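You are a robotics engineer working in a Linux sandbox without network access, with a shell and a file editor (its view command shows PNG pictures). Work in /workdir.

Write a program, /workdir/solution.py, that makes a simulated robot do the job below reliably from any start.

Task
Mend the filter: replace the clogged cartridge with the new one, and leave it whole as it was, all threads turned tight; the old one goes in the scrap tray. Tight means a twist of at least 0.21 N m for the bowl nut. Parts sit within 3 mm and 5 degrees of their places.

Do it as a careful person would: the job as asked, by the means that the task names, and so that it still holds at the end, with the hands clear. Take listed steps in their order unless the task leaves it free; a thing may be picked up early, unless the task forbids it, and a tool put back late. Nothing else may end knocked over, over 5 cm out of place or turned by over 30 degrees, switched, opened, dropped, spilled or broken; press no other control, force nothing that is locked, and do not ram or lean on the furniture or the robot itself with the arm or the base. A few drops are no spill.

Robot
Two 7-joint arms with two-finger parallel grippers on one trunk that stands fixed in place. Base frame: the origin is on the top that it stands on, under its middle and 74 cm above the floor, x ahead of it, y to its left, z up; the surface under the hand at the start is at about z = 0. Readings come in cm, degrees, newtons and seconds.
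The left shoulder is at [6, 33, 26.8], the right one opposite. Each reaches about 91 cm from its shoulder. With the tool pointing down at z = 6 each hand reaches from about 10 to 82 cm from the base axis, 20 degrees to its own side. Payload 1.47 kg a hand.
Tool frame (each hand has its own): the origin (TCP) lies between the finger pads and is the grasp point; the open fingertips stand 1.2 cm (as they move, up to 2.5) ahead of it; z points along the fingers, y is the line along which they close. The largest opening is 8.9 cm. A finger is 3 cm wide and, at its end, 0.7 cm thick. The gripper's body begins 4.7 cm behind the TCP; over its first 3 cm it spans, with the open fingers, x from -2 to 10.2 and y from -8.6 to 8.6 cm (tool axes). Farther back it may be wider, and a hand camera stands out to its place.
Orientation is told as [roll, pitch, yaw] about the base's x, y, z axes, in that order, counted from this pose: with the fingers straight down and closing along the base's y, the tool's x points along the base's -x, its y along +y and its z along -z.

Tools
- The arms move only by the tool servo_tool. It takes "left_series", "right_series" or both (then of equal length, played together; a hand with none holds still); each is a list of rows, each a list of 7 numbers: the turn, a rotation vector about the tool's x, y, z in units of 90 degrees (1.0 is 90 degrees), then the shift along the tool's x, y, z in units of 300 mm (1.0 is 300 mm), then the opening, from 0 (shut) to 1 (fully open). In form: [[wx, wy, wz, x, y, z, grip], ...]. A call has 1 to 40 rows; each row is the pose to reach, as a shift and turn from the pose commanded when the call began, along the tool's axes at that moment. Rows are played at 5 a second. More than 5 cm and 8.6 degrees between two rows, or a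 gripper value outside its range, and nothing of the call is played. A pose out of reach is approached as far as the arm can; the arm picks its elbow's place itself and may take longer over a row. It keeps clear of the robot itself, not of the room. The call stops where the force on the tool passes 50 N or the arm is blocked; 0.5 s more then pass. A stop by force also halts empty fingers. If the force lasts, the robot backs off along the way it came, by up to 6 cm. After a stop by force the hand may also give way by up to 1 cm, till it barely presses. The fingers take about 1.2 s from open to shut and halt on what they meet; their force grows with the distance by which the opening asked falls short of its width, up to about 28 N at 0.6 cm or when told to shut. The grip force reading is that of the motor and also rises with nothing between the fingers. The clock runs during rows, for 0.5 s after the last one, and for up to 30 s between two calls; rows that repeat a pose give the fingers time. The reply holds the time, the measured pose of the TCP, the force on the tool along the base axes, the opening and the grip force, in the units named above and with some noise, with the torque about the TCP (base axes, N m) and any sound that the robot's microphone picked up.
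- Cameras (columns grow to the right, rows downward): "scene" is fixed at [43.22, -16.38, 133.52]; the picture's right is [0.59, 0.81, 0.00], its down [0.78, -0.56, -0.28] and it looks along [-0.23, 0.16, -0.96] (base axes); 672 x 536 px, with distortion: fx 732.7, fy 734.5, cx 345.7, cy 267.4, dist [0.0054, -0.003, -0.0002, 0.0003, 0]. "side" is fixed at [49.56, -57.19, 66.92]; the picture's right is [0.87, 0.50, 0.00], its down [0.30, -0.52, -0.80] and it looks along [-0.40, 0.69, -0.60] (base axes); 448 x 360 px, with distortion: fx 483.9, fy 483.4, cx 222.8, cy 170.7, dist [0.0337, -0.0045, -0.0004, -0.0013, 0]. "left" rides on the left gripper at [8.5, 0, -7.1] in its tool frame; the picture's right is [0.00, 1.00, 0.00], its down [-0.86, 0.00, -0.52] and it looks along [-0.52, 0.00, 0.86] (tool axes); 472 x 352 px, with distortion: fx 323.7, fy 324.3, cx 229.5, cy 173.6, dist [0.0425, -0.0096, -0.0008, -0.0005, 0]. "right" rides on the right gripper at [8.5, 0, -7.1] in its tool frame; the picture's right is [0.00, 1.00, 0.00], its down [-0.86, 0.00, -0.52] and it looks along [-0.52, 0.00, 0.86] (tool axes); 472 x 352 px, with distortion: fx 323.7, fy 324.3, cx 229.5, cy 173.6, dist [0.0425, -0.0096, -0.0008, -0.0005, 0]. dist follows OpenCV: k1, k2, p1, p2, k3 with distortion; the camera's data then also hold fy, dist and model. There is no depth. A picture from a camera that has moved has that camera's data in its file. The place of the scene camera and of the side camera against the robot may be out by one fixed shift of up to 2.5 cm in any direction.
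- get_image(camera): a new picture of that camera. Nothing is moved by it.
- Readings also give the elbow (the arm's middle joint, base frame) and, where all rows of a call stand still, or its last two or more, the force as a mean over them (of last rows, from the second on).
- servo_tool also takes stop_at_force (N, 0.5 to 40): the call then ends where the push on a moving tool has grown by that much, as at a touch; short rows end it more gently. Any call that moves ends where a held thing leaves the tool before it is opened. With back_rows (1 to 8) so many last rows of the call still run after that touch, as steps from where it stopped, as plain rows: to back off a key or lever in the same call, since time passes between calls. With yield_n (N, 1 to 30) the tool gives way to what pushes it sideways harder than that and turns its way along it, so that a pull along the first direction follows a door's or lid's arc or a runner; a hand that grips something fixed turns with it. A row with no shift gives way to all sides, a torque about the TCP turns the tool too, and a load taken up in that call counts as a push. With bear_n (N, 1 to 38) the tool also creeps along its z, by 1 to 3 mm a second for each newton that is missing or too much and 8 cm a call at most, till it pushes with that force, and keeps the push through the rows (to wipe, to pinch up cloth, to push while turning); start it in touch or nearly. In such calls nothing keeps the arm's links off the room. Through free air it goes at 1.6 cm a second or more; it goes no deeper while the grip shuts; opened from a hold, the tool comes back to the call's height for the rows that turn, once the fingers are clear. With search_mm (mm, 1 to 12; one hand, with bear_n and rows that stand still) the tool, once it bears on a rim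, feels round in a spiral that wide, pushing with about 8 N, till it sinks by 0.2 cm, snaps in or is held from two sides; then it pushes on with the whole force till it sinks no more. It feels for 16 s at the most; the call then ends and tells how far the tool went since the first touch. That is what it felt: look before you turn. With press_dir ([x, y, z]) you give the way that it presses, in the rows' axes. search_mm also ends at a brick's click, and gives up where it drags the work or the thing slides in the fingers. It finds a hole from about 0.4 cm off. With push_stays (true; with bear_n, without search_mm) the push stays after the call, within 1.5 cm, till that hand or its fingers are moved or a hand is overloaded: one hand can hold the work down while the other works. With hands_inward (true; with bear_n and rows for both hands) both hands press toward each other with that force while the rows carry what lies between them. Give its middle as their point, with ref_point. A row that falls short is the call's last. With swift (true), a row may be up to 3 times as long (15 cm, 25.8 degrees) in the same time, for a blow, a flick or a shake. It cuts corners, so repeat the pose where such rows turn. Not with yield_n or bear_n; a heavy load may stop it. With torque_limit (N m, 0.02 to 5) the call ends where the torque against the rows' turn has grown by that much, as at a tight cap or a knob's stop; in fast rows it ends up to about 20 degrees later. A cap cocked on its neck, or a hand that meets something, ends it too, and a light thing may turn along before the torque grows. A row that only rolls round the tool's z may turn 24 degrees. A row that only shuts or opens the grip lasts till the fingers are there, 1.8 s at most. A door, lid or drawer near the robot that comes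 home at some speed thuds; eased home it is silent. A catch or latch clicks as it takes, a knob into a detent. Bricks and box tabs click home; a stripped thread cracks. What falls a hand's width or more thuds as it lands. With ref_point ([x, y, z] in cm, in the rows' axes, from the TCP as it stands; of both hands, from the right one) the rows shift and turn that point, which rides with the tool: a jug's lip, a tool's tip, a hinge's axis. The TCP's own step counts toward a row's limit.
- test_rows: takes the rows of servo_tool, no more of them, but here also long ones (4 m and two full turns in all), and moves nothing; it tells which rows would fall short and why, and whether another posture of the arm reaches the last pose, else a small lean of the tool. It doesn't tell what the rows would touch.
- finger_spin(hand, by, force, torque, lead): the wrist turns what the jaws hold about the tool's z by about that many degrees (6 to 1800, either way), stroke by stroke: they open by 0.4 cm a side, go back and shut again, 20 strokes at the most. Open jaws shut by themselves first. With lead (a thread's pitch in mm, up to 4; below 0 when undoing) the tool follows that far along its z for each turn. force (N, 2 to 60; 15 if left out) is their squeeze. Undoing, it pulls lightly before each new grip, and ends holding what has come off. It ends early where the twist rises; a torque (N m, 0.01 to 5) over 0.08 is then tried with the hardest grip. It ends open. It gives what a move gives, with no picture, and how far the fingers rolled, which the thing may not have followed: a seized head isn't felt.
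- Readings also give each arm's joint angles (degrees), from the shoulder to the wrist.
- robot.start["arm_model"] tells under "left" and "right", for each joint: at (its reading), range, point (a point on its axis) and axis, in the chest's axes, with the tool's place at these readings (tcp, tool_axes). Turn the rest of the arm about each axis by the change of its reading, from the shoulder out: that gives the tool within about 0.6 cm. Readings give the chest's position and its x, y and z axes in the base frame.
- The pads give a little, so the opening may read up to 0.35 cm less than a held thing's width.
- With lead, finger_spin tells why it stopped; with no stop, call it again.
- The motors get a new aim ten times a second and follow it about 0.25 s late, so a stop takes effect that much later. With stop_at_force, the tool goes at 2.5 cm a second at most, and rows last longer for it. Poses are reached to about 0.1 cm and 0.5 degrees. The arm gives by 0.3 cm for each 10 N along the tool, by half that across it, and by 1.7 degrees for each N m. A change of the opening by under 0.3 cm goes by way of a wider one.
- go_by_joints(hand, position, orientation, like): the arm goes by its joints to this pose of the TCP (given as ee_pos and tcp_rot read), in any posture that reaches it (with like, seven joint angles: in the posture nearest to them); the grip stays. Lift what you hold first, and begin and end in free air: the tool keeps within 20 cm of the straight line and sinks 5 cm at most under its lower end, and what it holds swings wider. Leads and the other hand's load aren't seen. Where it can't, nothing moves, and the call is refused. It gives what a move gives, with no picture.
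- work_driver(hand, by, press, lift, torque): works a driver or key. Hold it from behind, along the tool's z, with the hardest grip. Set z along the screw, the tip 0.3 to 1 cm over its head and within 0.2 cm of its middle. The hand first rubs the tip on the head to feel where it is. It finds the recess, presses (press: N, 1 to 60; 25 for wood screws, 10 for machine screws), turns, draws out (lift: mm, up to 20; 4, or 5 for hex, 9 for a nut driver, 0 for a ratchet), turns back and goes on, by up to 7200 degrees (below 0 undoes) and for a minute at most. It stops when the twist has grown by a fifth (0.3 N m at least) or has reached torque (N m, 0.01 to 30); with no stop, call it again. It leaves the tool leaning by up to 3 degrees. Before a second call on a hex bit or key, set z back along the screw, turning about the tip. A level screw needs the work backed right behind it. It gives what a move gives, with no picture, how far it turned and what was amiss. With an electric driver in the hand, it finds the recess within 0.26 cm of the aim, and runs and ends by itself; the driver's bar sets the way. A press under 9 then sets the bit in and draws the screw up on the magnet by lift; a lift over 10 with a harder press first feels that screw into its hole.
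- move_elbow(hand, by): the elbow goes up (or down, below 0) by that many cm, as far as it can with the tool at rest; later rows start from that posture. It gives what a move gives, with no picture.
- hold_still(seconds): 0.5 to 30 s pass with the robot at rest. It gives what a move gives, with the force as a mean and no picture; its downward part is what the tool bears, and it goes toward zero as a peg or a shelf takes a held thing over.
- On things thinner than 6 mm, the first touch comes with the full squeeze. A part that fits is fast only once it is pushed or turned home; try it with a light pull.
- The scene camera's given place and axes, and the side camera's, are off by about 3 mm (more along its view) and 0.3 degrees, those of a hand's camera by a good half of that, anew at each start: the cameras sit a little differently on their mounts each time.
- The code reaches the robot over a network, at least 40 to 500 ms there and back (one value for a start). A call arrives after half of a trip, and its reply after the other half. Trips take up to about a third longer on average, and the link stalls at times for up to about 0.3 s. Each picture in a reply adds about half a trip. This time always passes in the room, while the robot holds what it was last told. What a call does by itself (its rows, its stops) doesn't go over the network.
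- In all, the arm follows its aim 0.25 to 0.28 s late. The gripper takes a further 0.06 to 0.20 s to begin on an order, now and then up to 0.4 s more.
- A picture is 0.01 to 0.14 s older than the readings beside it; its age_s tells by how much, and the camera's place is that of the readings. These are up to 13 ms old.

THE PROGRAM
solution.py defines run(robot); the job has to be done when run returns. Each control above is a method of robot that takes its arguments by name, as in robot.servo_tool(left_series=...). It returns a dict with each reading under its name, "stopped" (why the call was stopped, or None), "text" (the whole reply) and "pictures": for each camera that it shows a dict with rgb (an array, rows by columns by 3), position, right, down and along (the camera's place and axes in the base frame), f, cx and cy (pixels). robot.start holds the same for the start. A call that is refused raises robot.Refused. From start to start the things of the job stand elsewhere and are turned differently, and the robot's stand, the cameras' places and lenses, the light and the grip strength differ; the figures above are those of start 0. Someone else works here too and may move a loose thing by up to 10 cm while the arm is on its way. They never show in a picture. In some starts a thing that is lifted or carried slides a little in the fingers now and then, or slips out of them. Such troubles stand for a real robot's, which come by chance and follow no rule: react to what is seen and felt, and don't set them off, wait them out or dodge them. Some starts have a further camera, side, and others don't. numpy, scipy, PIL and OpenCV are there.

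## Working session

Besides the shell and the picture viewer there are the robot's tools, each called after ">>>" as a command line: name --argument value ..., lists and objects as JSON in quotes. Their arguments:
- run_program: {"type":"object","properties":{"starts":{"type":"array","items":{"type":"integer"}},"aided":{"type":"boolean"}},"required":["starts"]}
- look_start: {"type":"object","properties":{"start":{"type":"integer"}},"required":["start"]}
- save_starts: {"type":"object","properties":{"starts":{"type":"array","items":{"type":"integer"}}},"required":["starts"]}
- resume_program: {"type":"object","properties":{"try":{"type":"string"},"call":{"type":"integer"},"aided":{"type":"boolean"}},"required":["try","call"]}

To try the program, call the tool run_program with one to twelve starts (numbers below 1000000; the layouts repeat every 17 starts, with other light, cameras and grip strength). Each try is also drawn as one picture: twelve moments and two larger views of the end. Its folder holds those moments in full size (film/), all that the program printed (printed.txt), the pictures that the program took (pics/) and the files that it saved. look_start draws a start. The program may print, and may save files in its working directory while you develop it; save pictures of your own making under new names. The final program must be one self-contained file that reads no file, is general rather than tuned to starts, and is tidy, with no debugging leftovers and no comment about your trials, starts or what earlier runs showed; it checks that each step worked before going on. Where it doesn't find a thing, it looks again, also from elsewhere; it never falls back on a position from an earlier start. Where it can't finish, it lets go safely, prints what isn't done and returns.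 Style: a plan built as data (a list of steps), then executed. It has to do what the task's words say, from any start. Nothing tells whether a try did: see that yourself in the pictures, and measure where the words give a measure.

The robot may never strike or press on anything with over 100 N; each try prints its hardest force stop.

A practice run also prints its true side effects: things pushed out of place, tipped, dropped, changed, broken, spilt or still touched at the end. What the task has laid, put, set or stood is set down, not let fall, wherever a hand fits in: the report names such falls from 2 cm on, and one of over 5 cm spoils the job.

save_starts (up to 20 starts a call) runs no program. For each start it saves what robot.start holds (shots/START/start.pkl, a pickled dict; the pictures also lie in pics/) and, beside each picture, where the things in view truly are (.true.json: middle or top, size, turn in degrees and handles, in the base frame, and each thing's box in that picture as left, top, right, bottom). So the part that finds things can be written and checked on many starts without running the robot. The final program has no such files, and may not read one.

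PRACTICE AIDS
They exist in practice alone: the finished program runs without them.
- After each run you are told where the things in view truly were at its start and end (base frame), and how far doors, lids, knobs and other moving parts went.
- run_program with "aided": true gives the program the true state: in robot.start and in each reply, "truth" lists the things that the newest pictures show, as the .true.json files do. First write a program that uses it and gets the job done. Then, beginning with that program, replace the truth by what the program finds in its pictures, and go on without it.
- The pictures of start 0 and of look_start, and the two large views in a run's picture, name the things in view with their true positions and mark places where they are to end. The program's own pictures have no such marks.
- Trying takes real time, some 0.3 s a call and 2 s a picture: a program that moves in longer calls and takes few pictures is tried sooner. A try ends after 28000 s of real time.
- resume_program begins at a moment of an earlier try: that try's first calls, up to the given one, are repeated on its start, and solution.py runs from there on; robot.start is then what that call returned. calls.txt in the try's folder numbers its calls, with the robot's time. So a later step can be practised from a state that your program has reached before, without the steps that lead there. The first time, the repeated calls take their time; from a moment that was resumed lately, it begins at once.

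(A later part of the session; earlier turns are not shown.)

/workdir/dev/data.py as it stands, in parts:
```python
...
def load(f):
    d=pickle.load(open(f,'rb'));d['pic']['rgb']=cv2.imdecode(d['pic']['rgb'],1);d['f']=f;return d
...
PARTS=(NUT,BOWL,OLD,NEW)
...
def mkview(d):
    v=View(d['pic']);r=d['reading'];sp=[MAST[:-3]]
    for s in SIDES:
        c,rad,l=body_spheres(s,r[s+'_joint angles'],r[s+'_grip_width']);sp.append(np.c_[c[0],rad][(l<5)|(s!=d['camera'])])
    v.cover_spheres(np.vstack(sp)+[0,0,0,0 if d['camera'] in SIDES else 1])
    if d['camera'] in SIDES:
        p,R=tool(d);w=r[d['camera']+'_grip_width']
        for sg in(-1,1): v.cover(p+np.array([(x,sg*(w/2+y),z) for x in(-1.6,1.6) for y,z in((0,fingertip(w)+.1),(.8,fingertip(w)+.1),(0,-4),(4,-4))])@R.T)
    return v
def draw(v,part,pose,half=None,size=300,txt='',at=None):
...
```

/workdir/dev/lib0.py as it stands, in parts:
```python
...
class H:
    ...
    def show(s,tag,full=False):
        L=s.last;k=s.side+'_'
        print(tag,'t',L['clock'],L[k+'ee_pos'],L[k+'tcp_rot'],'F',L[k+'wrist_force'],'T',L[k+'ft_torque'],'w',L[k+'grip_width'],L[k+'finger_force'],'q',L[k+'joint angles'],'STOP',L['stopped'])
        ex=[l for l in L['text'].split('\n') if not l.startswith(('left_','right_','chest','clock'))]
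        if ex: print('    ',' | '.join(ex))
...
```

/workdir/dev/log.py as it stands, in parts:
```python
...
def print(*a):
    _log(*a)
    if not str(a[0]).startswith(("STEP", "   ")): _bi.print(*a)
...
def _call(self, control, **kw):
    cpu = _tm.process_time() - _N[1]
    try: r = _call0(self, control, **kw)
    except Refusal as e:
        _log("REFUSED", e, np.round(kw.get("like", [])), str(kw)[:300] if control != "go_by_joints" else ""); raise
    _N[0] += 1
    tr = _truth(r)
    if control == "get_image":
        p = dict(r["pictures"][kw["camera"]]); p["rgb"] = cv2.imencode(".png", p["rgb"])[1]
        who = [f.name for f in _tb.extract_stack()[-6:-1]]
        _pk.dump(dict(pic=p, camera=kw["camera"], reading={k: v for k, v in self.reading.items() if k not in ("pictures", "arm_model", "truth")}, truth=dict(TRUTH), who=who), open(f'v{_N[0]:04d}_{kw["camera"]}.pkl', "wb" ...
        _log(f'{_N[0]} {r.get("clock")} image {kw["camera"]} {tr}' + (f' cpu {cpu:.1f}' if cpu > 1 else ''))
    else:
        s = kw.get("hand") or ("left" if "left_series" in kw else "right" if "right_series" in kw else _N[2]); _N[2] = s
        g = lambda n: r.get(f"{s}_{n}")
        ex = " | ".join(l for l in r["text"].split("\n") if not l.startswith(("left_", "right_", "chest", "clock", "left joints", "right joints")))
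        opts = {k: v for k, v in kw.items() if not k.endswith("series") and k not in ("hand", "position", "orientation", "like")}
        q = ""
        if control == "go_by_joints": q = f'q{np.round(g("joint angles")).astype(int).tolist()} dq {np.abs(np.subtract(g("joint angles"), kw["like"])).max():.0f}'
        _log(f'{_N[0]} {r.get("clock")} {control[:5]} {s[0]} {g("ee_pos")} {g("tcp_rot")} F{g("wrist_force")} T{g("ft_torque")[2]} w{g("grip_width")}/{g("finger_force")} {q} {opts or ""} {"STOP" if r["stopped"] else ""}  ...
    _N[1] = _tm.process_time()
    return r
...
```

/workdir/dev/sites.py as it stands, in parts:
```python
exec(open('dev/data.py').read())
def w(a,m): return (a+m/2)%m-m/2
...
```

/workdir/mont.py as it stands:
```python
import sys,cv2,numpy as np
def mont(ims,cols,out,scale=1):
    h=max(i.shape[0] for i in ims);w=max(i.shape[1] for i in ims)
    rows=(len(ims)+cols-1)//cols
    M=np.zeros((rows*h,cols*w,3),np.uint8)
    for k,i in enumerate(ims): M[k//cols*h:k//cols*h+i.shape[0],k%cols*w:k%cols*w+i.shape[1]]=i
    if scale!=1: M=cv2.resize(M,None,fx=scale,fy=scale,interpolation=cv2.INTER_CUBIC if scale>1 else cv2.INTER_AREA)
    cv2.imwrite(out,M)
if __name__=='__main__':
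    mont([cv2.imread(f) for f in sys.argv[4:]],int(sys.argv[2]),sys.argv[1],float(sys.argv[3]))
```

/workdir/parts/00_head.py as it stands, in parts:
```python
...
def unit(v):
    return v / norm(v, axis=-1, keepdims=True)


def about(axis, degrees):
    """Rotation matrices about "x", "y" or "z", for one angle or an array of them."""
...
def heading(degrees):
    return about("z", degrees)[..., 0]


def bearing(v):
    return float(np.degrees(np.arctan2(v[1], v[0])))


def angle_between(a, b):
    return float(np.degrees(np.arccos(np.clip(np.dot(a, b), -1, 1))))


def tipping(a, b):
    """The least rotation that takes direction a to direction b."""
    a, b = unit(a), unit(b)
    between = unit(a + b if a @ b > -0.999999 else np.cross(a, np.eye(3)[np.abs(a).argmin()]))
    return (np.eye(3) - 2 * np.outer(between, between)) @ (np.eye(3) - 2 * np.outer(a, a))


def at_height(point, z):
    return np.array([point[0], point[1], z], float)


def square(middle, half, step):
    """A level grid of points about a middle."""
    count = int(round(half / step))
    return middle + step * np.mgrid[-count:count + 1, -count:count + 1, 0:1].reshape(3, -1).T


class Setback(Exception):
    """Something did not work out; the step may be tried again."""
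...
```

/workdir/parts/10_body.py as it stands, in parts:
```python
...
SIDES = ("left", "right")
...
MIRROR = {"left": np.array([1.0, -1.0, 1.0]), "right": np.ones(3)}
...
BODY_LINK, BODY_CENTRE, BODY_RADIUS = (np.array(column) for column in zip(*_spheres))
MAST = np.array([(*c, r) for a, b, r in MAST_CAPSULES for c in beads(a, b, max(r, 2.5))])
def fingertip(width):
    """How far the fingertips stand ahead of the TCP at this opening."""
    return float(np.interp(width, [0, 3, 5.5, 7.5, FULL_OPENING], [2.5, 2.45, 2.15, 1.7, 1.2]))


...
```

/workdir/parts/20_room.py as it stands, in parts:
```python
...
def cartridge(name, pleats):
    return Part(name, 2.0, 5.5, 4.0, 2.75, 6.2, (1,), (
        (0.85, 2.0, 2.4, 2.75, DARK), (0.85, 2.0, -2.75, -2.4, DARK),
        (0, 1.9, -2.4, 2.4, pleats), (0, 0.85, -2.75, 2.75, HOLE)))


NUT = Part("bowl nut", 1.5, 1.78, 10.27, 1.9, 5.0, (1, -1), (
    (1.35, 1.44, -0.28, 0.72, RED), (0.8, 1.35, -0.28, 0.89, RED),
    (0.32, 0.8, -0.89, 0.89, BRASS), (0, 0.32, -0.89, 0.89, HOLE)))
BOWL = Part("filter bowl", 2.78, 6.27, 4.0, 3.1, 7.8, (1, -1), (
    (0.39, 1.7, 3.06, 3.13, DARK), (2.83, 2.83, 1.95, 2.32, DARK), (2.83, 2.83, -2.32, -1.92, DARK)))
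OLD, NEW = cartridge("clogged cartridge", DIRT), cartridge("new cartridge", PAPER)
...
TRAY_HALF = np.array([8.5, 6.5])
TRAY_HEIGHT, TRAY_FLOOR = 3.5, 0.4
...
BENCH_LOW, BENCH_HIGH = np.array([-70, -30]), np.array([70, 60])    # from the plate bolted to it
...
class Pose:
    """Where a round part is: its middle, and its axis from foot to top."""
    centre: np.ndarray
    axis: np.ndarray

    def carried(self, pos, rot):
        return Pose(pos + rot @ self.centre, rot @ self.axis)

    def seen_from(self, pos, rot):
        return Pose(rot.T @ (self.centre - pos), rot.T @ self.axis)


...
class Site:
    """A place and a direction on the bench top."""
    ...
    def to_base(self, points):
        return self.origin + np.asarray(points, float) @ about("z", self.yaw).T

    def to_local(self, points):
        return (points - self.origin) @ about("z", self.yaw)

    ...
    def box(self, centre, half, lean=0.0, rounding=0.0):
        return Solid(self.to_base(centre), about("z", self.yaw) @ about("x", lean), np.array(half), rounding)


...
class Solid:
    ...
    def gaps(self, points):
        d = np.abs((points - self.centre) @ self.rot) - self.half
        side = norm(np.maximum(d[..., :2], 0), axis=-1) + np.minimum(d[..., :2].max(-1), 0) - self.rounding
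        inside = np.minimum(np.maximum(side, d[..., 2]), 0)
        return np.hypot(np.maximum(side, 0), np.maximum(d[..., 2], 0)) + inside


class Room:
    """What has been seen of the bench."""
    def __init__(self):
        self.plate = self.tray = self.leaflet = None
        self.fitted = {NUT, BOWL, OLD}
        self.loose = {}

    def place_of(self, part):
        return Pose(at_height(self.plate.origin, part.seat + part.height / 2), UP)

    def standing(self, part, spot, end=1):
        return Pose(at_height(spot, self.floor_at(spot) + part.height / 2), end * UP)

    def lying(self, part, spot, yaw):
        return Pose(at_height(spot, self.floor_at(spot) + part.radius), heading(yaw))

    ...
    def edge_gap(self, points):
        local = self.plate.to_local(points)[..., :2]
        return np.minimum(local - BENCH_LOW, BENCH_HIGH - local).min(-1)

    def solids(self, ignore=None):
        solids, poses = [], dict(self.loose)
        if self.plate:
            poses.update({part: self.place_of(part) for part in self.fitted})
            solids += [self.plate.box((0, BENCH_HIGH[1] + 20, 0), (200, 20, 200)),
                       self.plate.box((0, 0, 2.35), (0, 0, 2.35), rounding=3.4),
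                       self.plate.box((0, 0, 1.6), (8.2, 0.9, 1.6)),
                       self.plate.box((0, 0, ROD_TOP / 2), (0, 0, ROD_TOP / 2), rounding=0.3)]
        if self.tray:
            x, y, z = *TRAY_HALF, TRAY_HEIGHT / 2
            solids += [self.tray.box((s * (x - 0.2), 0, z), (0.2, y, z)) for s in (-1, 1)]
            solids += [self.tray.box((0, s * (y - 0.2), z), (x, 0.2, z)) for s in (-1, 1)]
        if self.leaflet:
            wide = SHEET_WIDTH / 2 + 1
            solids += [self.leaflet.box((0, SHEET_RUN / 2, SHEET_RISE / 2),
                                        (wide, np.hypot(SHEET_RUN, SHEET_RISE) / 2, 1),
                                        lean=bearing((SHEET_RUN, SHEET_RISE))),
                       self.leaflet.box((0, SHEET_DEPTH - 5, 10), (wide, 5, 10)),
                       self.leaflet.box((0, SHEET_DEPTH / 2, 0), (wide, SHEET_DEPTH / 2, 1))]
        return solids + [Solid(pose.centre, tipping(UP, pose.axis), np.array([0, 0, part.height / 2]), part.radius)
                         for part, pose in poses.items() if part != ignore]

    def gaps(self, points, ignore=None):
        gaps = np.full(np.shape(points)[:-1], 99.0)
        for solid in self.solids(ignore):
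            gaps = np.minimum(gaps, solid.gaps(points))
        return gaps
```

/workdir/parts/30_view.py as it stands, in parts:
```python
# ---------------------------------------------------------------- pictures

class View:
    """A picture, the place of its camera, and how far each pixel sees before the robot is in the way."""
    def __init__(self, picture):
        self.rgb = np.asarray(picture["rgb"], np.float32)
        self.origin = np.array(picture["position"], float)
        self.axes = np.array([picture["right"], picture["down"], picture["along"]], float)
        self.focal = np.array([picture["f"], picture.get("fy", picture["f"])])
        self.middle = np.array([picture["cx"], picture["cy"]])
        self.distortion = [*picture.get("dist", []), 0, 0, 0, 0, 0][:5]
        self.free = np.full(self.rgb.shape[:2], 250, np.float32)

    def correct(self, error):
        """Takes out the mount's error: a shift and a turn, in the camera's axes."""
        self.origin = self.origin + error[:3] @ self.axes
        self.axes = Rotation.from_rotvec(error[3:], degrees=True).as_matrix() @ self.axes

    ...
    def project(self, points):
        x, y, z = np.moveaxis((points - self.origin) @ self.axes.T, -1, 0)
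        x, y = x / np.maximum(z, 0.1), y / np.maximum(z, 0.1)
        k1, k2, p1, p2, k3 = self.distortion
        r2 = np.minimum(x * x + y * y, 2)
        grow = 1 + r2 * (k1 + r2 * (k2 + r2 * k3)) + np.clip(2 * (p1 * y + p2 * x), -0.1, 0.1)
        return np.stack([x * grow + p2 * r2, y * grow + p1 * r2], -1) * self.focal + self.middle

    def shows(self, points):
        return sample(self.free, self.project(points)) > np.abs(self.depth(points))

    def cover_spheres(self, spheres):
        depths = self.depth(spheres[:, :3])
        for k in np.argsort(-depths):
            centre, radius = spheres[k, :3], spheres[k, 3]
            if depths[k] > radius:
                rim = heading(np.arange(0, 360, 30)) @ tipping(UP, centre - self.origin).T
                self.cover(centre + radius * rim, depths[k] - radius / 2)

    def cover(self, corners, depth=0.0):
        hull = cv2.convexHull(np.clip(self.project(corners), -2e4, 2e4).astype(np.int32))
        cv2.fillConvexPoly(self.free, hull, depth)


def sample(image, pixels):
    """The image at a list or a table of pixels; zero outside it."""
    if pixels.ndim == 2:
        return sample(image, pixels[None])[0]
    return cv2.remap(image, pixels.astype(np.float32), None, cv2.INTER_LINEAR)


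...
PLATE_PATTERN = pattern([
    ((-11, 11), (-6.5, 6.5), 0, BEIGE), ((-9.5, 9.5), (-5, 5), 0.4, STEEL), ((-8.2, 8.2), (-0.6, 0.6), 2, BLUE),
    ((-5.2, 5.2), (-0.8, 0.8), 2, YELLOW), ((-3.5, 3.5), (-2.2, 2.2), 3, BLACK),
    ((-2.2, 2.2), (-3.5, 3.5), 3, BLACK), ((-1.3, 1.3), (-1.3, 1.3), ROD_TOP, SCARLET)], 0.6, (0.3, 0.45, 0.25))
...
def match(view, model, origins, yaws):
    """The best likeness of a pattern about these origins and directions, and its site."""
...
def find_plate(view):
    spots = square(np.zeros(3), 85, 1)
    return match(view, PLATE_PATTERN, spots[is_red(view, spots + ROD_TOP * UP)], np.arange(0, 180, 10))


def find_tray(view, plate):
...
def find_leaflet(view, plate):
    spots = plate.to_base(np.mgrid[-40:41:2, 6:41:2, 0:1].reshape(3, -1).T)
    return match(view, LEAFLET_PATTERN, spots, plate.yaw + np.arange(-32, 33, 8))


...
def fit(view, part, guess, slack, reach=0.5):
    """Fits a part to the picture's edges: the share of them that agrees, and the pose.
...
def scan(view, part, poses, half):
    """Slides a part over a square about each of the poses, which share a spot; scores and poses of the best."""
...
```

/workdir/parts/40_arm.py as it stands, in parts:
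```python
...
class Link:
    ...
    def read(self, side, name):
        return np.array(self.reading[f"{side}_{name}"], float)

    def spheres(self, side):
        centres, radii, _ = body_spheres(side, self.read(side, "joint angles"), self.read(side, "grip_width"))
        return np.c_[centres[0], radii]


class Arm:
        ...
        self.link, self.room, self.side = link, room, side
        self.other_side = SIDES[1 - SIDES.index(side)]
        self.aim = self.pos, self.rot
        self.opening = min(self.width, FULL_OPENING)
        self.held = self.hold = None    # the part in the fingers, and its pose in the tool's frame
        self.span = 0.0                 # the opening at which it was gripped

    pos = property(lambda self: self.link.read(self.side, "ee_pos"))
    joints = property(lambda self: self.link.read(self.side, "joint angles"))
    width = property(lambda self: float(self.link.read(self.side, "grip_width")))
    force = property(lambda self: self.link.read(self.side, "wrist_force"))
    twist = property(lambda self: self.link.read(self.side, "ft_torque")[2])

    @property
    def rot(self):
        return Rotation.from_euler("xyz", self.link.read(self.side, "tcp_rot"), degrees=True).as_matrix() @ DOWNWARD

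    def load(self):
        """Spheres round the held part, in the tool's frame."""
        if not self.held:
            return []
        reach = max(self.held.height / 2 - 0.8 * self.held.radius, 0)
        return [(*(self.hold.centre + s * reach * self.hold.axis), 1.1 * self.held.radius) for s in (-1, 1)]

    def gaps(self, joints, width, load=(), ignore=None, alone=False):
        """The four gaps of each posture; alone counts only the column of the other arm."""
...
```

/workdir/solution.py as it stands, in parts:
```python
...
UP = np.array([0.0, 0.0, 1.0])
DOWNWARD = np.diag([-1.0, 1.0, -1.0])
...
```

```bash
cd /workdir && cat lg.sh; for s in 5 2; do grep -n "STOP" runs/019_start$s/log.txt | tail -1 | cut -c1-260; tail -38 runs/019_start$s/log.txt | grep -v -e image -e go_by | awk '{print $1,$2,$7,$10,$13,$14,$15}' | tr '\n' ';'; echo; done; cat dev/drop.py dev/after.py
```

```text
#!/bin/bash
# lg.sh run start : compact log
grep -vE '^\s+(File|~|\^|raise|self\.|action|try|return|arm\.|if )|^Traceback|^$' runs/$1_start$2/log.txt | sed -E "s/stopped in row ([0-9]+) \((left|right) hand\): the (force|torque)[^;]*;[^|]*(measured one|tool got|is now[a-z ]*)?/row\1 /; s/\{'stop_at_force': ([0-9.]+)\}/sf\1/; s/, /,/g; s/ +/ /g"
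427:399 569.4 servo l [45.02, 11.0, 12.98] [0.1, -0.1, 65.9] F[-0.3, 0.4, 0.9] T-0.07 w2.96/28.3  {'torque_limit': 0.12} STOP stopped in row 13 (left hand): the torque grew by the amount asked; the commanded pose is now the measured one bowl n[45.0, 11.0, 11.2
386 548.2 13.14] 54.7] -0.4] T-0.01 w5.06/0.0;387 550.5 13.1] -154.6] -0.6] T0.02 w5.06/0.0;388 551.4 13.07] -154.8] 0.0] T-0.01 w5.06/0.1;389 552.3 13.17] -154.8] 0.2] T-0.02 w5.06/0.1;390 553.2 13.17] -154.8] 0.8] T-0.03 w5.06/0.0;391 554.1 13.08] -154.8] -0.1] T0.0 w5.06/0.1;392 555.1 13.07] -154.8] 1.1] T-0.03 w5.06/0.0;393 556.6 13.08] -154.8] 0.7] T0.02 w2.95/28.0;394 559.9 13.01] 55.1] -0.7] T-0.05 w2.95/27.8;395 561.2 13.01] 55.2] -0.4] T0.03 w5.04/0.0;396 563.5 13.03] -154.6] 0.8] T0.02 w5.04/0.0;397 564.5 13.02] -154.8] 0.0] T0.0 w5.04/0.1;398 566.0 13.03] -154.7] 2.0] T-0.01 w2.96/27.8;399 569.4 12.98] 65.9] 0.9] T-0.07 w2.96/28.3;400 570.7 12.98] 66.1] 1.2] T-0.03 w5.02/0.0;401 572.6 12.98] -173.6] -0.3] T0.02 w5.02/0.0;402 573.5 13.08] -174.0] 0.6] T0.0 w5.02/0.0;403 575.1 13.08] -174.0] 0.9] T0.0 w2.95/28.0;404 576.8 13.08] -176.6] 1.2] T0.01 w2.95/28.2;405 578.5 13.08] -179.7] 0.7] T0.06 w2.95/27.7;406 580.2 13.08] 177.2] -0.2] T0.02 w2.95/28.0;407 582.0 13.08] 174.2] 1.3] T0.11 w2.95/28.1;408 583.7 13.08] 171.3] 0.5] T0.11 w2.92/27.5;409 585.4 13.07] 168.4] -0.4] T-0.18 w2.92/28.2;410 587.1 13.07] 165.4] -0.5] T0.15 w2.92/27.9;411 588.8 13.07] 162.3] 1.0] T0.1 w2.92/27.8;412 590.6 13.07] 159.6] 1.1] T0.27 w2.92/27.8;413 592.3 13.06] 156.6] 1.4] T0.34 w2.92/28.3;414 593.8 13.06] 156.1] 0.7] T-0.02 w4.99/0.1;415 595.8 18.14] 156.1] -0.3] T0.05 w4.99/0.1;STEP take     ;DONE      ;
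390:362 545.6 servo r [16.02, 14.99, 13.03] [-0.1, 0.0, -132.4] F[0.2, -0.5, 1.3] T-0.05 w2.94/28.2  {'torque_limit': 0.12} STOP stopped in row 13 (right hand): the torque grew by the amount asked; the commanded pose is now the measured one bowl n[16.0, 15.0, 
362 545.6 13.03] -132.4] 1.3] T-0.05 w2.94/28.2;363 547.0 13.03] -132.4] -0.8] T-0.01 w5.05/0.1;364 548.9 13.08] -12.3] 0.8] T0.0 w5.05/0.0;365 549.9 13.08] -12.6] 0.5] T0.04 w5.05/0.2;366 551.4 13.08] -12.6] -0.5] T0.02 w2.98/27.4;367 553.2 13.08] -15.1] 0.5] T0.01 w2.93/27.7;368 554.9 13.08] -18.4] -0.2] T0.11 w2.93/27.9;369 556.7 13.08] -21.4] -1.3] T0.1 w2.93/27.8;370 558.4 13.08] -24.3] 0.0] T0.13 w2.93/28.4;371 560.2 13.08] -27.3] 1.3] T0.12 w2.93/27.4;372 561.9 13.08] -30.2] 1.4] T0.19 w2.93/28.3;373 563.7 13.08] -33.0] -0.4] T0.15 w2.93/28.0;374 565.4 13.08] -35.9] 0.5] T0.14 w2.93/27.6;375 567.2 13.07] -38.9] 1.0] T0.17 w2.96/28.1;376 568.9 13.07] -42.0] 0.4] T0.16 w2.96/27.3;377 570.7 13.07] -44.8] -0.4] T0.22 w2.96/27.8;378 572.4 13.07] -47.9] 0.2] T0.25 w2.96/27.9;379 574.2 13.06] -50.9] 0.5] T0.29 w2.96/27.6;380 575.9 13.05] -53.9] -0.6] T0.27 w3.01/27.9;381 577.7 13.03] -57.1] -0.1] T0.28 w3.01/28.0;382 579.4 13.0] -60.0] -0.3] T0.23 w3.01/28.0;383 581.9 12.96] -63.1] -2.0] T0.31 w2.96/27.3;384 584.5 12.94] -66.2] -2.3] T0.04 w2.96/27.6;385 586.2 12.94] -69.3] -3.8] T0.28 w2.96/28.3;386 588.0 12.95] -72.0] -2.4] T0.09 w2.88/27.8;SETBACK turn the not   ;Traceback (most     ;File "solution.py",     ;try: _run0(robot)     ;~~~~~^^^^^^^      ;File "solution.py",     ;action(job, *arguments);     ;~~~~~~^^^^^^^^^^^^^^^^^      ;File "solution.py",     ;raise Setback("the     ;<run_path>.Setback: the     ;      ;CRASH Setback('the     ;
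def drop_all(job):
    rng = np.random.default_rng(int(job.eyes.overhead[2] * 100) + int(job.link.reading["clock"] * 10))
    for part in (BOWL, NUT, NEW, OLD):
        try:
            job.eyes.pose = lambda p: Pose(at_height(TRUTH[p.name]["centre"], np.mean(TRUTH[p.name]["foot_top_z"])), UP)
            arm = job.fitter; job.fetch(part, arm)
            spot = job.free_spot(part, [arm]); tilt = rng.choice([25, 60, 115, 115])
            st = arm.stance([[(at_height(spot, 10), about("z", y) @ about("y", s * tilt) @ DOWNWARD)] for y in range(0, 360, 20) for s in (-1, 1)], arm.width + 2, part, 0, True)
            if not st: st = arm.stance([[(at_height(spot, 12), about("z", y) @ about("y", 50) @ DOWNWARD)] for y in range(0, 360, 20)], arm.width + 2, part, 0, True)
            job.go(arm, st); job.eyes.view(arm.side); arm.open_to(8.9); job.link.call("hold_still", seconds=2); job.eyes.view(arm.side)
            photograph(part); t = TRUTH[part.name]
            print("DROP", part.name, tilt, "moved", round(norm(t["centre"][:2] - spot[:2]), 1), "tilt", t["tilt"])
            job.room.loose[part] = Pose(np.array(t["centre"]), UP)
        except Setback as e:
            print("SETBACK", part.name, e)
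            for a in job.arms:
                if a.held: a.open_to(8.9)
            try: photograph(part)
            except Setback: pass
PLAN[6:] = [("drop", drop_all)]
_init0 = Job.__init__
def _init(self, robot):
    global JOB
    JOB = self; _init0(self, robot)
Job.__init__ = _init
def photograph(part):
    job = JOB
    job.link.call("hold_still", seconds=3)
    for c in job.eyes.fixed: job.eyes.view(c)
    c = np.array(TRUTH[part.name]["centre"]); job.room.loose.pop(part, None)
    for z in (28, 19, 13):
        for yaws in (range(0, 120, 15), range(180, 300, 15)):
            opts = [(st.cost, a, st) for a in job.arms if (st := a.stance([[(at_height(c, z), pointing_down(y))] for y in yaws], 8.9, None, 0, True))]
            if opts:
                _, a, st = min(opts, key=lambda o: o[0]); a.open_to(8.9); job.go(a, st); job.eyes.view(a.side)
    for a in job.arms: job.park(a, np.array([[*c, 15]]))
    for c in job.eyes.fixed: job.eyes.view(c)
def _run0(robot):
    job = Job(robot)
    for title, action, *arguments in PLAN:
        print("STEP", title)
        for k in range(4):
            try:
                action(job, *arguments); break
            except Setback as e:
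                print("SETBACK", title, e)
                if "slipped" not in str(e): raise
                part = next(p for p in (NUT, BOWL, OLD, NEW) if p.name in str(e))
                job.link.call("hold_still", seconds=3); job.eyes.view("scene"); job.eyes.view(job.fitter.side)
                t = TRUTH[part.name]; print("FELL", t)
                for a in job.arms:
                    if a.pos[2] < 20: a.open_to(8.9); a.line(at_height(a.aim[0], 20))
                if norm(np.array(t["centre"][:2]) - job.room.plate.origin[:2]) < 1: job.room.fitted.add(part)
                else:
                    job.room.fitted.discard(part); photograph(part)
    print("DONE")
```

```bash
cd /workdir && for s in 0 2 5 8 12 9; do grep -E "w5\.0[0-9]/0" runs/019_start$s/log.txt | grep -oE " T-?[0-9.]+" | tr -d 'T' | awk '{s+=$1;q+=$1*$1}END{print s/NR,sqrt(q/NR),NR}'; done
python3 - <<'E'
s=open('parts/20_room.py').read()
s=s.replace("""    axis: np.ndarray

    def carried""","""    axis: np.ndarray
    rough: bool = False     # seen only from afar

    def carried""")
s=s.replace("""        self.loose = {}
""","""        self.loose = {}     # part: its pose on the bench
        self.lost = {}      # part: the place where it was last known
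""")
s=s.replace("""            solids += [self.plate.box((0, BENCH_HIGH[1] + 20, 0), (200, 20, 200)),
                       self.plate.box((0, 0, 2.35)""","""            solids += [self.plate.box((0, 0, 2.35)""")
s=s.replace("""            x, y, z = *TRAY_HALF, TRAY_HEIGHT / 2
""","""            solids += [self.plate.box((0, BENCH_HIGH[1] + 20, 0), (200, 20, 200))]
            x, y, z = *TRAY_HALF, TRAY_HEIGHT / 2
""")
s=s.rstrip('\n')+'''

    def hides(self, point, eye, ignore=None):
        sight = point + np.outer(np.arange(1, min(norm(eye - point), 50), 0.7), unit(eye - point))
        return self.gaps(sight, ignore).min() < -0.45

    def shift(self, by):
        for site in filter(None, (self.plate, self.tray, self.leaflet)):
            site.origin = site.origin + by
        for pose in self.loose.values():
            pose.centre = pose.centre + by


'''
open('parts/20_room.py','w').write(s)
s=open('parts/40_arm.py').read()
s=s.replace('''    def spheres(self, side):''','''    def tool(self, side):
        turn = Rotation.from_euler("xyz", self.read(side, "tcp_rot"), degrees=True)
        return self.read(side, "ee_pos"), turn.as_matrix() @ DOWNWARD

    def spheres(self, side):''')
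s=s.replace('''    @property
    def rot(self):
        return Rotation.from_euler("xyz", self.link.read(self.side, "tcp_rot"), degrees=True).as_matrix() @ DOWNWARD

''','').replace('''    joints = property(''','''    rot = property(lambda self: self.link.tool(self.side)[1])
    joints = property(''')
open('parts/40_arm.py','w').write(s)
E
cat > parts/35_eyes.py <<'E'
class Eyes:
    """Takes pictures, and enters in the room what they show."""

    def __init__(self, link, room):
        self.link, self.room = link, room
        pictures = link.reading["pictures"]
        self.fixed = [camera for camera in ("scene", "side") if camera in pictures]
        self.overhead = np.array(pictures["scene"]["position"])
        self.shifts = {camera: np.zeros(3) for camera in self.fixed}
        self.mounts = {side: np.zeros(6) for side in SIDES}
        self.unaligned = set(self.fixed)
        self.tray_score = 0.0       # how well the tray has shown since it was last in doubt
        self.mistakes = []          # parts and places where a close look did not bear out a far one

    def view(self, camera):
        link = self.link
        view = View(link.call("get_image", camera=camera)["pictures"][camera])
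        robot = np.vstack([MAST[MAST[:, 2] <= 80]] + [
            link.spheres(side)[:(BODY_LINK < 5).sum() if side == camera else None] for side in SIDES])
        if camera in self.fixed:
            view.origin += self.shifts[camera]
            view.cover_spheres(robot + [0, 0, 0, 0.8])
            return view
        view.correct(self.mounts[camera])
        view.cover_spheres(robot)
        (pos, rot), width = link.tool(camera), link.read(camera, "grip_width")
        finger = np.array([(x, width / 2 + y, z) for x in (-1.55, 1.55)
                           for y, z in ((0, fingertip(width)), (0.8, fingertip(width)), (0, -4), (4, -4))])
        for flip in MIRROR.values():
            view.cover(pos + finger * flip @ rot.T)
        return view

    def survey(self, camera):
        """Looks for everything in one picture."""
        room, view = self.room, self.view(camera)
        if not room.plate or camera in self.unaligned:
            self.note_plate(camera, view)
        if room.plate:
            self.note_tray(view)
        if room.tray:
            if not room.leaflet or camera == "scene":
                score, site = find_leaflet(view, room.plate)
                room.leaflet = site if score > 0.56 else room.leaflet
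            self.note_parts(view)
        return view

    def note_plate(self, camera, view):
        """Enters the filter's plate, and makes a fixed camera agree with its known place."""
        score, site = find_plate(view)
        if score > 0.52:
            self.room.plate = self.room.plate or site
            shift = self.room.plate.origin - site.origin
            if camera in self.unaligned and norm(shift) < 5:
                self.unaligned.remove(camera)
                self.shifts[camera] += shift
                view.origin += shift

    def note_tray(self, view):
        """Enters the tray. It stands to the left of the filter, which tells the plate's two ends apart."""
        room = self.room
        score, site = find_tray(view, room.plate)
        if score > np.clip(self.tray_score, 0.6, 0.9):
            if not room.tray and room.plate.to_local(site.origin)[0] > 0:
                room.plate.yaw += 180
            room.tray, self.tray_score = site, score

    def note_parts(self, view):
        """Follows loose parts that were moved, and looks for the lost ones."""
        room = self.room
        for part, known in list(room.loose.items()):
            if view.shows(square(known.centre, 2.5, 2.5)).all() and not room.hides(known.centre, view.origin, part):
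                pose = self.spot(view, part, known.centre, 11, 0.4)
                if pose and norm(pose.centre - known.centre) > 2:
                    room.loose[part] = Pose(pose.centre, pose.axis, rough=True)
        for part, place in list(room.lost.items()):
            if pose := self.spot(view, part, place, 90, 0.5):
                room.loose[part] = Pose(pose.centre, pose.axis, rough=True)
                del room.lost[part]

    def spot(self, view, part, near, radius, enough):
        """Looks over the bench for a part, from a place outward; the farther, the better it must show."""
        room = self.room
        half = max(norm(view.origin - near) / 18, 1.8)
        tiles = square(at_height(near, part.radius), radius, 2 * half)
        tiles = tiles[(room.edge_gap(tiles) > -half) & view.shows(tiles[:, None] + square(0, half, half)).any(1)]
        for tile in tiles[np.argsort(norm(tiles - near, axis=1))]:
            quality, pose = self.best_about(view, part, tile, half)
            if quality > 0.35:
                quality, pose = max((quality, pose), self.best_about(view, part, pose.centre, 2), key=first)
                if quality > (enough if norm(pose.centre - near) < 2 else 0.5):
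                    return pose
        return None

    def best_about(self, view, part, tile, half):
        """The quality and the pose of the best fit about one place: standing on either end, or lying."""
        room = self.room
        found = scan(view, part, [room.standing(part, tile, end) for end in part.ends]
                     + [room.lying(part, tile, yaw) for yaw in range(0, 180 * len(part.ends), 10)], half)
        found = found[:len(part.ends)] + sorted(found[len(part.ends):], key=first)[-2:]
        fits = [fit(view, part, pose, (0.5, 0.15, 4)) for score, pose in found if score > 0.4]
        return max((found for found in fits if self.credible(view, part, found[1])), key=first, default=(0, None))

    def credible(self, view, part, pose):
        """Tells that a part has room there, is no picture on the leaflet, and is not the other cartridge."""
        room, far = self.room, norm(view.origin - pose.centre) > 26
        if room.gaps(pose.centre, part) < part.radius - 1.2 or room.hides(pose.centre, view.origin, part):
            return False
        if far and any(part == wrong and norm(pose.centre - place) < 2 for wrong, place in self.mistakes):
            return False
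        return room.edge_gap(pose.centre) > -2 and cartridge_kind(view, part, pose) == part

    def locate(self, side, part):
        """Takes a close look at a loose part; gives its pose, or None where it is gone."""
        room = self.room
        known = room.loose.pop(part)
        pose = self.spot(self.view(side), part, known.centre, 4, 0.4)
        if pose:
            room.loose[part] = pose
        else:
            room.lost[part] = known.centre
            self.mistakes += [(part, known.centre)] * known.rough
        return pose

    def on_rod(self, side, part):
        """The pose of a part that is the topmost on the rod, or None."""
        view, seated = self.view(side), self.room.place_of(part).centre
        quality, pose = max((fit(view, part, Pose(seated + rise * UP, UP), (0.2, 0.4, 1)) for rise in (0, 0.7, 1.4)),
                            key=first)
        return pose if quality > 0.33 else None

    def in_hand(self, side, part, hold):
        """The pose of a held part in the tool's frame, or None; it can only have slid between the fingers."""
        view, tool = self.view(side), self.link.tool(side)
        quality, pose = fit(view, part, hold.carried(*tool), (0.5, 0.5, 8), 0.8)
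        if quality < 0.6:
            guesses = [Pose(hold.centre + (x, 0, z), about("y", swing) @ hold.axis).carried(*tool)
                       for x in (-0.7, 0, 0.7) for z in (0, 0.8, 1.6) for swing in (-20, 0, 20)]
            quality, pose = max((fit(view, part, guess, (0.5, 0.5, 8), 0.6) for guess in guesses), key=first)
        if quality < 0.3:
            return None
        if angle_between(pose.axis, tool[1] @ hold.axis) < 3.5:
            _, pose = fit(view, part, Pose(pose.centre, tool[1] @ hold.axis), (0.5, 0.5, 0.01), 0.3)
        hold = pose.seen_from(*tool)
        return Pose(hold.centre * [1, 0, 1], unit(hold.axis * [1, 0, 1]))

    def measure_nut(self, side, views):
        """Finds the filter's axis by its nut; views from several sides also give the camera's mounting error."""
        room, seen = self.room, []
        place = room.place_of(NUT)
        for view in views:
            for _, guess in scan(view, NUT, [place], 4):
                quality, pose = fit(view, NUT, guess, (1, 1, 0.1), 0.8)
                if quality > 0.6:
                    seen.append((view, view.axes @ (pose.centre - view.origin)))
        if len(seen) < 0.6 * len(views):
            raise Setback("the hand's camera does not show the bowl nut")

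        def misses(unknown):
            turn, nut, rows = Rotation.from_rotvec(unknown[3:6], degrees=True), place.centre + [*unknown[6:], 0], []
            for view, point in seen:
                expected = turn.apply(view.axes @ (nut - view.origin) - unknown[:3])
                rows += [*(unit(expected) - unit(point)) * norm(point) / 0.01, (norm(expected) - norm(point)) / 0.08]
            return np.r_[rows, unknown[:6] / [0.2, 0.2, 0.4, 0.2, 0.2, 0.2]]

        solved = least_squares(misses, np.zeros(8), loss="soft_l1").x
        shift = at_height(solved[6:], 0)
        self.mounts[side] += solved[:6]
        room.shift(shift)
        for camera in self.fixed:
            self.shifts[camera] += shift


E
cat >> parts/30_view.py <<'E'
def cartridge_kind(view, part, pose):
    """Tells the two cartridges apart by the colour of their pleats, where these show; else gives the part."""
    rot = tipping(UP, pose.axis)
    eye = rot.T @ (view.origin - pose.centre)
    if part not in (OLD, NEW) or norm(unit(eye)[:2]) < 0.4:
        return part
    pleats = 1.9 * heading(bearing(eye) + np.arange(-40, 41, 5)) + np.linspace(-1.5, 1, 6)[:, None, None] * UP * np.sign(eye[2])
    red, _, blue = np.median(sample(view.rgb, view.project(pose.centre + pleats @ rot.T)), (0, 1)) + 3
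    return OLD if red > 1.4 * blue else NEW if red < 1.15 * blue else part


E
cat >> dev/data.py <<'E'

class FakeLink(Link):
    def __init__(s,d): s.d=d;s.reading=dict(d['reading']);s.reading['pictures']={'scene':d['pic'],'side':d['pic']}
    def call(s,c,camera): return {'pictures':{camera:s.d['pic']}}
def true_room(d):
    th=d['truth'];room=Room();room.fitted=set()
    T=th['scrap'];room.tray=Site(at_height(T['top'],0),T['yaw']);room.plate=Site(room.tray.to_base([22,-1,0]),T['yaw'])
    for part in PARTS:
        t=th.get(part.name)
        if not t: continue
        if norm((t['centre']-room.plate.origin)[:2])<1 and t['foot_top_z'][0]<11.7: room.fitted.add(part)
        elif t['foot_top_z'][0]<.7: room.loose[part]=Pose(np.array(t['centre'],float),UP)
    L=th.get('vacuum filter leaflet')
    if L: room.leaflet=Site(at_height(L['centre'], 0) - about('z', L['yaw']) @ [0, 9.65, 0], L['yaw'])
    return room
E
cat > /tmp/b.py <<'E'
exec(open('dev/data.py').read())
import collections
ims=[];R=collections.defaultdict(list)
fs=sorted(glob.glob(f'runs/{sys.argv[1]}_*/v*.pkl'));np.random.seed(0);np.random.shuffle(fs);t00=time.time()
fs=[f for f in fs if 'scene' in f or 'side' in f or np.random.rand()<.2]
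for f in fs:
    if time.time()-t00>400: break
    d=load(f)
    if 'scrap' not in d['truth'] or 'in_hand' in d['who']: continue
    room=true_room(d);E=Eyes(FakeLink(d),room);v=E.view(d['camera']);cam=d['camera'] if d['camera'] not in SIDES else 'hand'
    if cam!='hand':
        q,S=match(v,PLATE_PATTERN,square(room.plate.origin,3,1),[room.plate.yaw]);E.shifts[cam]+=room.plate.origin-S.origin;v=E.view(cam)
    if not room.leaflet:
        q,S=find_leaflet(v,room.plate);room.leaflet=S if q>.56 else None
    for part in (NUT,BOWL,NEW):
        t0=time.time();near=room.plate.origin if cam!='hand' else at_height(tool(d)[0],0);half=max(norm(v.origin-near)/18,1.8)
        tiles=square(at_height(near,part.radius),90 if cam!='hand' else 25,2*half);tiles=tiles[(room.edge_gap(tiles)>-half)&v.shows(tiles[:,None]+square(0,half,half)).any(1)]
        r=[E.best_about(v,part,t,half) for t in tiles];c=np.array(d['truth'][part.name]['centre'])
        r=[x for x in r if x[1] and angle_between(unit(x[1].centre-v.origin),unit(c-v.origin))*norm(c-v.origin)/57>4]
        q,p=max(r,key=first,default=(0,None));R[part.name,cam].append((q,time.time()-t0))
        if q>.42: ims.append((q,draw(v,part,p,size=200,half=7,txt=f'{f[9:-4]}\n{part.name} {q:.2f}')))
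for k,r in sorted(R.items()): r=np.array(r);print(*k,len(r),np.sort(r[:,0])[-8:],'time',r[:,1].mean().round(1))
mont([i for q,i in sorted(ims,key=first)[::-1][:24]],8,f'v/b{sys.argv[1]}.png')
E
export OMP_NUM_THREADS=1 OPENBLAS_NUM_THREADS=1; (python3 /tmp/b.py 019 > /tmp/s0 2>&1 & python3 /tmp/b.py 020 > /tmp/s1 2>&1; wait); cat /tmp/s0 /tmp/s1; python3 mont.py v/m.png 1 1 v/b019.png v/b020.png
```

```text
-0.00211538 0.0208013 52
-0.00192308 0.018081 78
0.0025641 0.0206311 78
-0.00516667 0.0212525 60
-0.000674157 0.0203343 89
0.01 0.020354 7
bowl nut hand 8 [0.   0.   0.   0.   0.08 0.27 0.45 0.8 ] time 4.0
bowl nut scene 11 [0.35 0.35 0.36 0.45 0.5  0.51 0.54 0.54] time 4.5
bowl nut side 13 [0.29 0.39 0.4  0.41 0.43 0.45 0.58 0.75] time 4.5
filter bowl hand 8 [0.   0.   0.09 0.14 0.25 0.27 0.27 0.38] time 3.6
filter bowl scene 11 [0.36 0.37 0.4  0.43 0.47 0.51 0.51 0.6 ] time 5.0
filter bowl side 13 [0.39 0.39 0.4  0.4  0.42 0.42 0.44 0.47] time 4.5
new cartridge hand 8 [0.2  0.23 0.48 0.54 0.68 0.73 0.73 0.87] time 2.9
new cartridge scene 11 [0.51 0.53 0.55 0.57 0.74 0.77 0.79 0.86] time 4.2
new cartridge side 13 [0.49 0.55 0.58 0.6  0.62 0.67 0.72 0.73] time 3.7
bowl nut hand 11 [0.   0.   0.   0.1  0.19 0.28 0.61 0.82] time 4.4
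bowl nut scene 9 [0.29 0.29 0.32 0.36 0.48 0.53 0.53 0.64] time 4.7
bowl nut side 12 [0.   0.   0.44 0.47 0.57 0.66 0.68 0.69] time 4.1
filter bowl hand 11 [0.17 0.29 0.31 0.35 0.36 0.37 0.4  0.41] time 4.2
filter bowl scene 9 [0.35 0.38 0.4  0.4  0.41 0.5  0.57 0.59] time 4.9
filter bowl side 12 [0.27 0.31 0.31 0.38 0.4  0.41 0.42 0.42] time 4.3
new cartridge hand 11 [0.48 0.54 0.64 0.69 0.7  0.71 0.81 0.83] time 3.3
new cartridge scene 9 [0.5  0.6  0.61 0.7  0.71 0.72 0.73 0.73] time 4.3
new cartridge side 12 [0.49 0.51 0.56 0.59 0.62 0.62 0.65 0.86] time 3.6
```

View /workdir/v/m.png

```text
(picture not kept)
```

```bash
cd /workdir && python3 - <<'E'
s=open('parts/30_view.py').read()
s=s.replace('''    """The image at a list or a table of pixels; zero outside it."""''','''    """The image at a list or a table of pixels."""''')
s=s.replace("None, cv2.INTER_LINEAR)","None, cv2.INTER_LINEAR, borderMode=cv2.BORDER_REPLICATE)")
s=s.replace("self.free = np.full(self.rgb.shape[:2], 250, np.float32)","self.free = np.pad(np.full_like(self.rgb[1:-1, 1:-1, 0], 250), 1)")
open('parts/30_view.py','w').write(s)
E
cat > dev/cands.py <<'E'
exec(open('dev/data.py').read())
out=[];fs=sorted(glob.glob(f'runs/019_*/v*.pkl')[::2]+glob.glob(f'runs/020_*/v*.pkl'));np.random.seed(0);np.random.shuffle(fs);t00=time.time()
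fs=fs[int(sys.argv[1])::2];seen=set();budget=0
for f in fs:
    if time.time()-t00>540: break
    d=load(f)
    if 'scrap' not in d['truth'] or 'in_hand' in d['who']: continue
    room=true_room(d);E=Eyes(FakeLink(d),room);v=E.view(d['camera']);cam=d['camera'] if d['camera'] not in SIDES else 'hand';sh=np.zeros(3)
    if cam!='hand':
        q,S=match(v,PLATE_PATTERN,square(room.plate.origin,3,1),[room.plate.yaw]);sh=room.plate.origin-S.origin;E.shifts[cam]+=sh;v=E.view(cam)
    for part in PARTS:
        if part not in room.loose: continue
        t=d['truth'][part.name];c=room.loose[part].centre;key=(f[:16],part.name,tuple(c),tuple(v.origin.round()))
        if key in seen or not v.shows(square(c,2,2)).all() or (t['tilt']<20 and cam=='hand' and np.random.rand()<.6): continue
        seen.add(key);q,p=E.best_about(v,part,c,2)
        if p and norm(p.centre-c)<2: out.append((f,part.name,p.centre,p.axis,sh,q,True))
    if np.random.rand()>(.05 if cam=='hand' else .22): continue
    if not room.leaflet:
        q,S=find_leaflet(v,room.plate);room.leaflet=S if q>.56 else None
    for part in (NUT,BOWL,NEW,OLD):
        near=room.plate.origin if cam!='hand' else at_height(tool(d)[0],0);half=max(norm(v.origin-near)/18,1.8)
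        tiles=square(at_height(near,part.radius),70 if cam!='hand' else 20,2*half);tiles=tiles[(room.edge_gap(tiles)>-half)&v.shows(tiles[:,None]+square(0,half,half)).any(1)]
        r=[E.best_about(v,part,t,half) for t in tiles];c=np.array(d['truth'][part.name]['centre'])
        out+=[(f,part.name,p.centre,p.axis,sh,q,False) for q,p in r if q>.38 and angle_between(unit(p.centre-v.origin),unit(c-v.origin))*norm(c-v.origin)/57>4]
pickle.dump(out,open(f'/tmp/c{sys.argv[1]}.pkl','wb'));print(len(out),sum(o[-1] for o in out),fs.index(f),len(fs))
E
export OMP_NUM_THREADS=1 OPENBLAS_NUM_THREADS=1; (python3 dev/cands.py 0 & python3 dev/cands.py 1; wait)
```

```text
385 222 323 501
441 249 338 502
```

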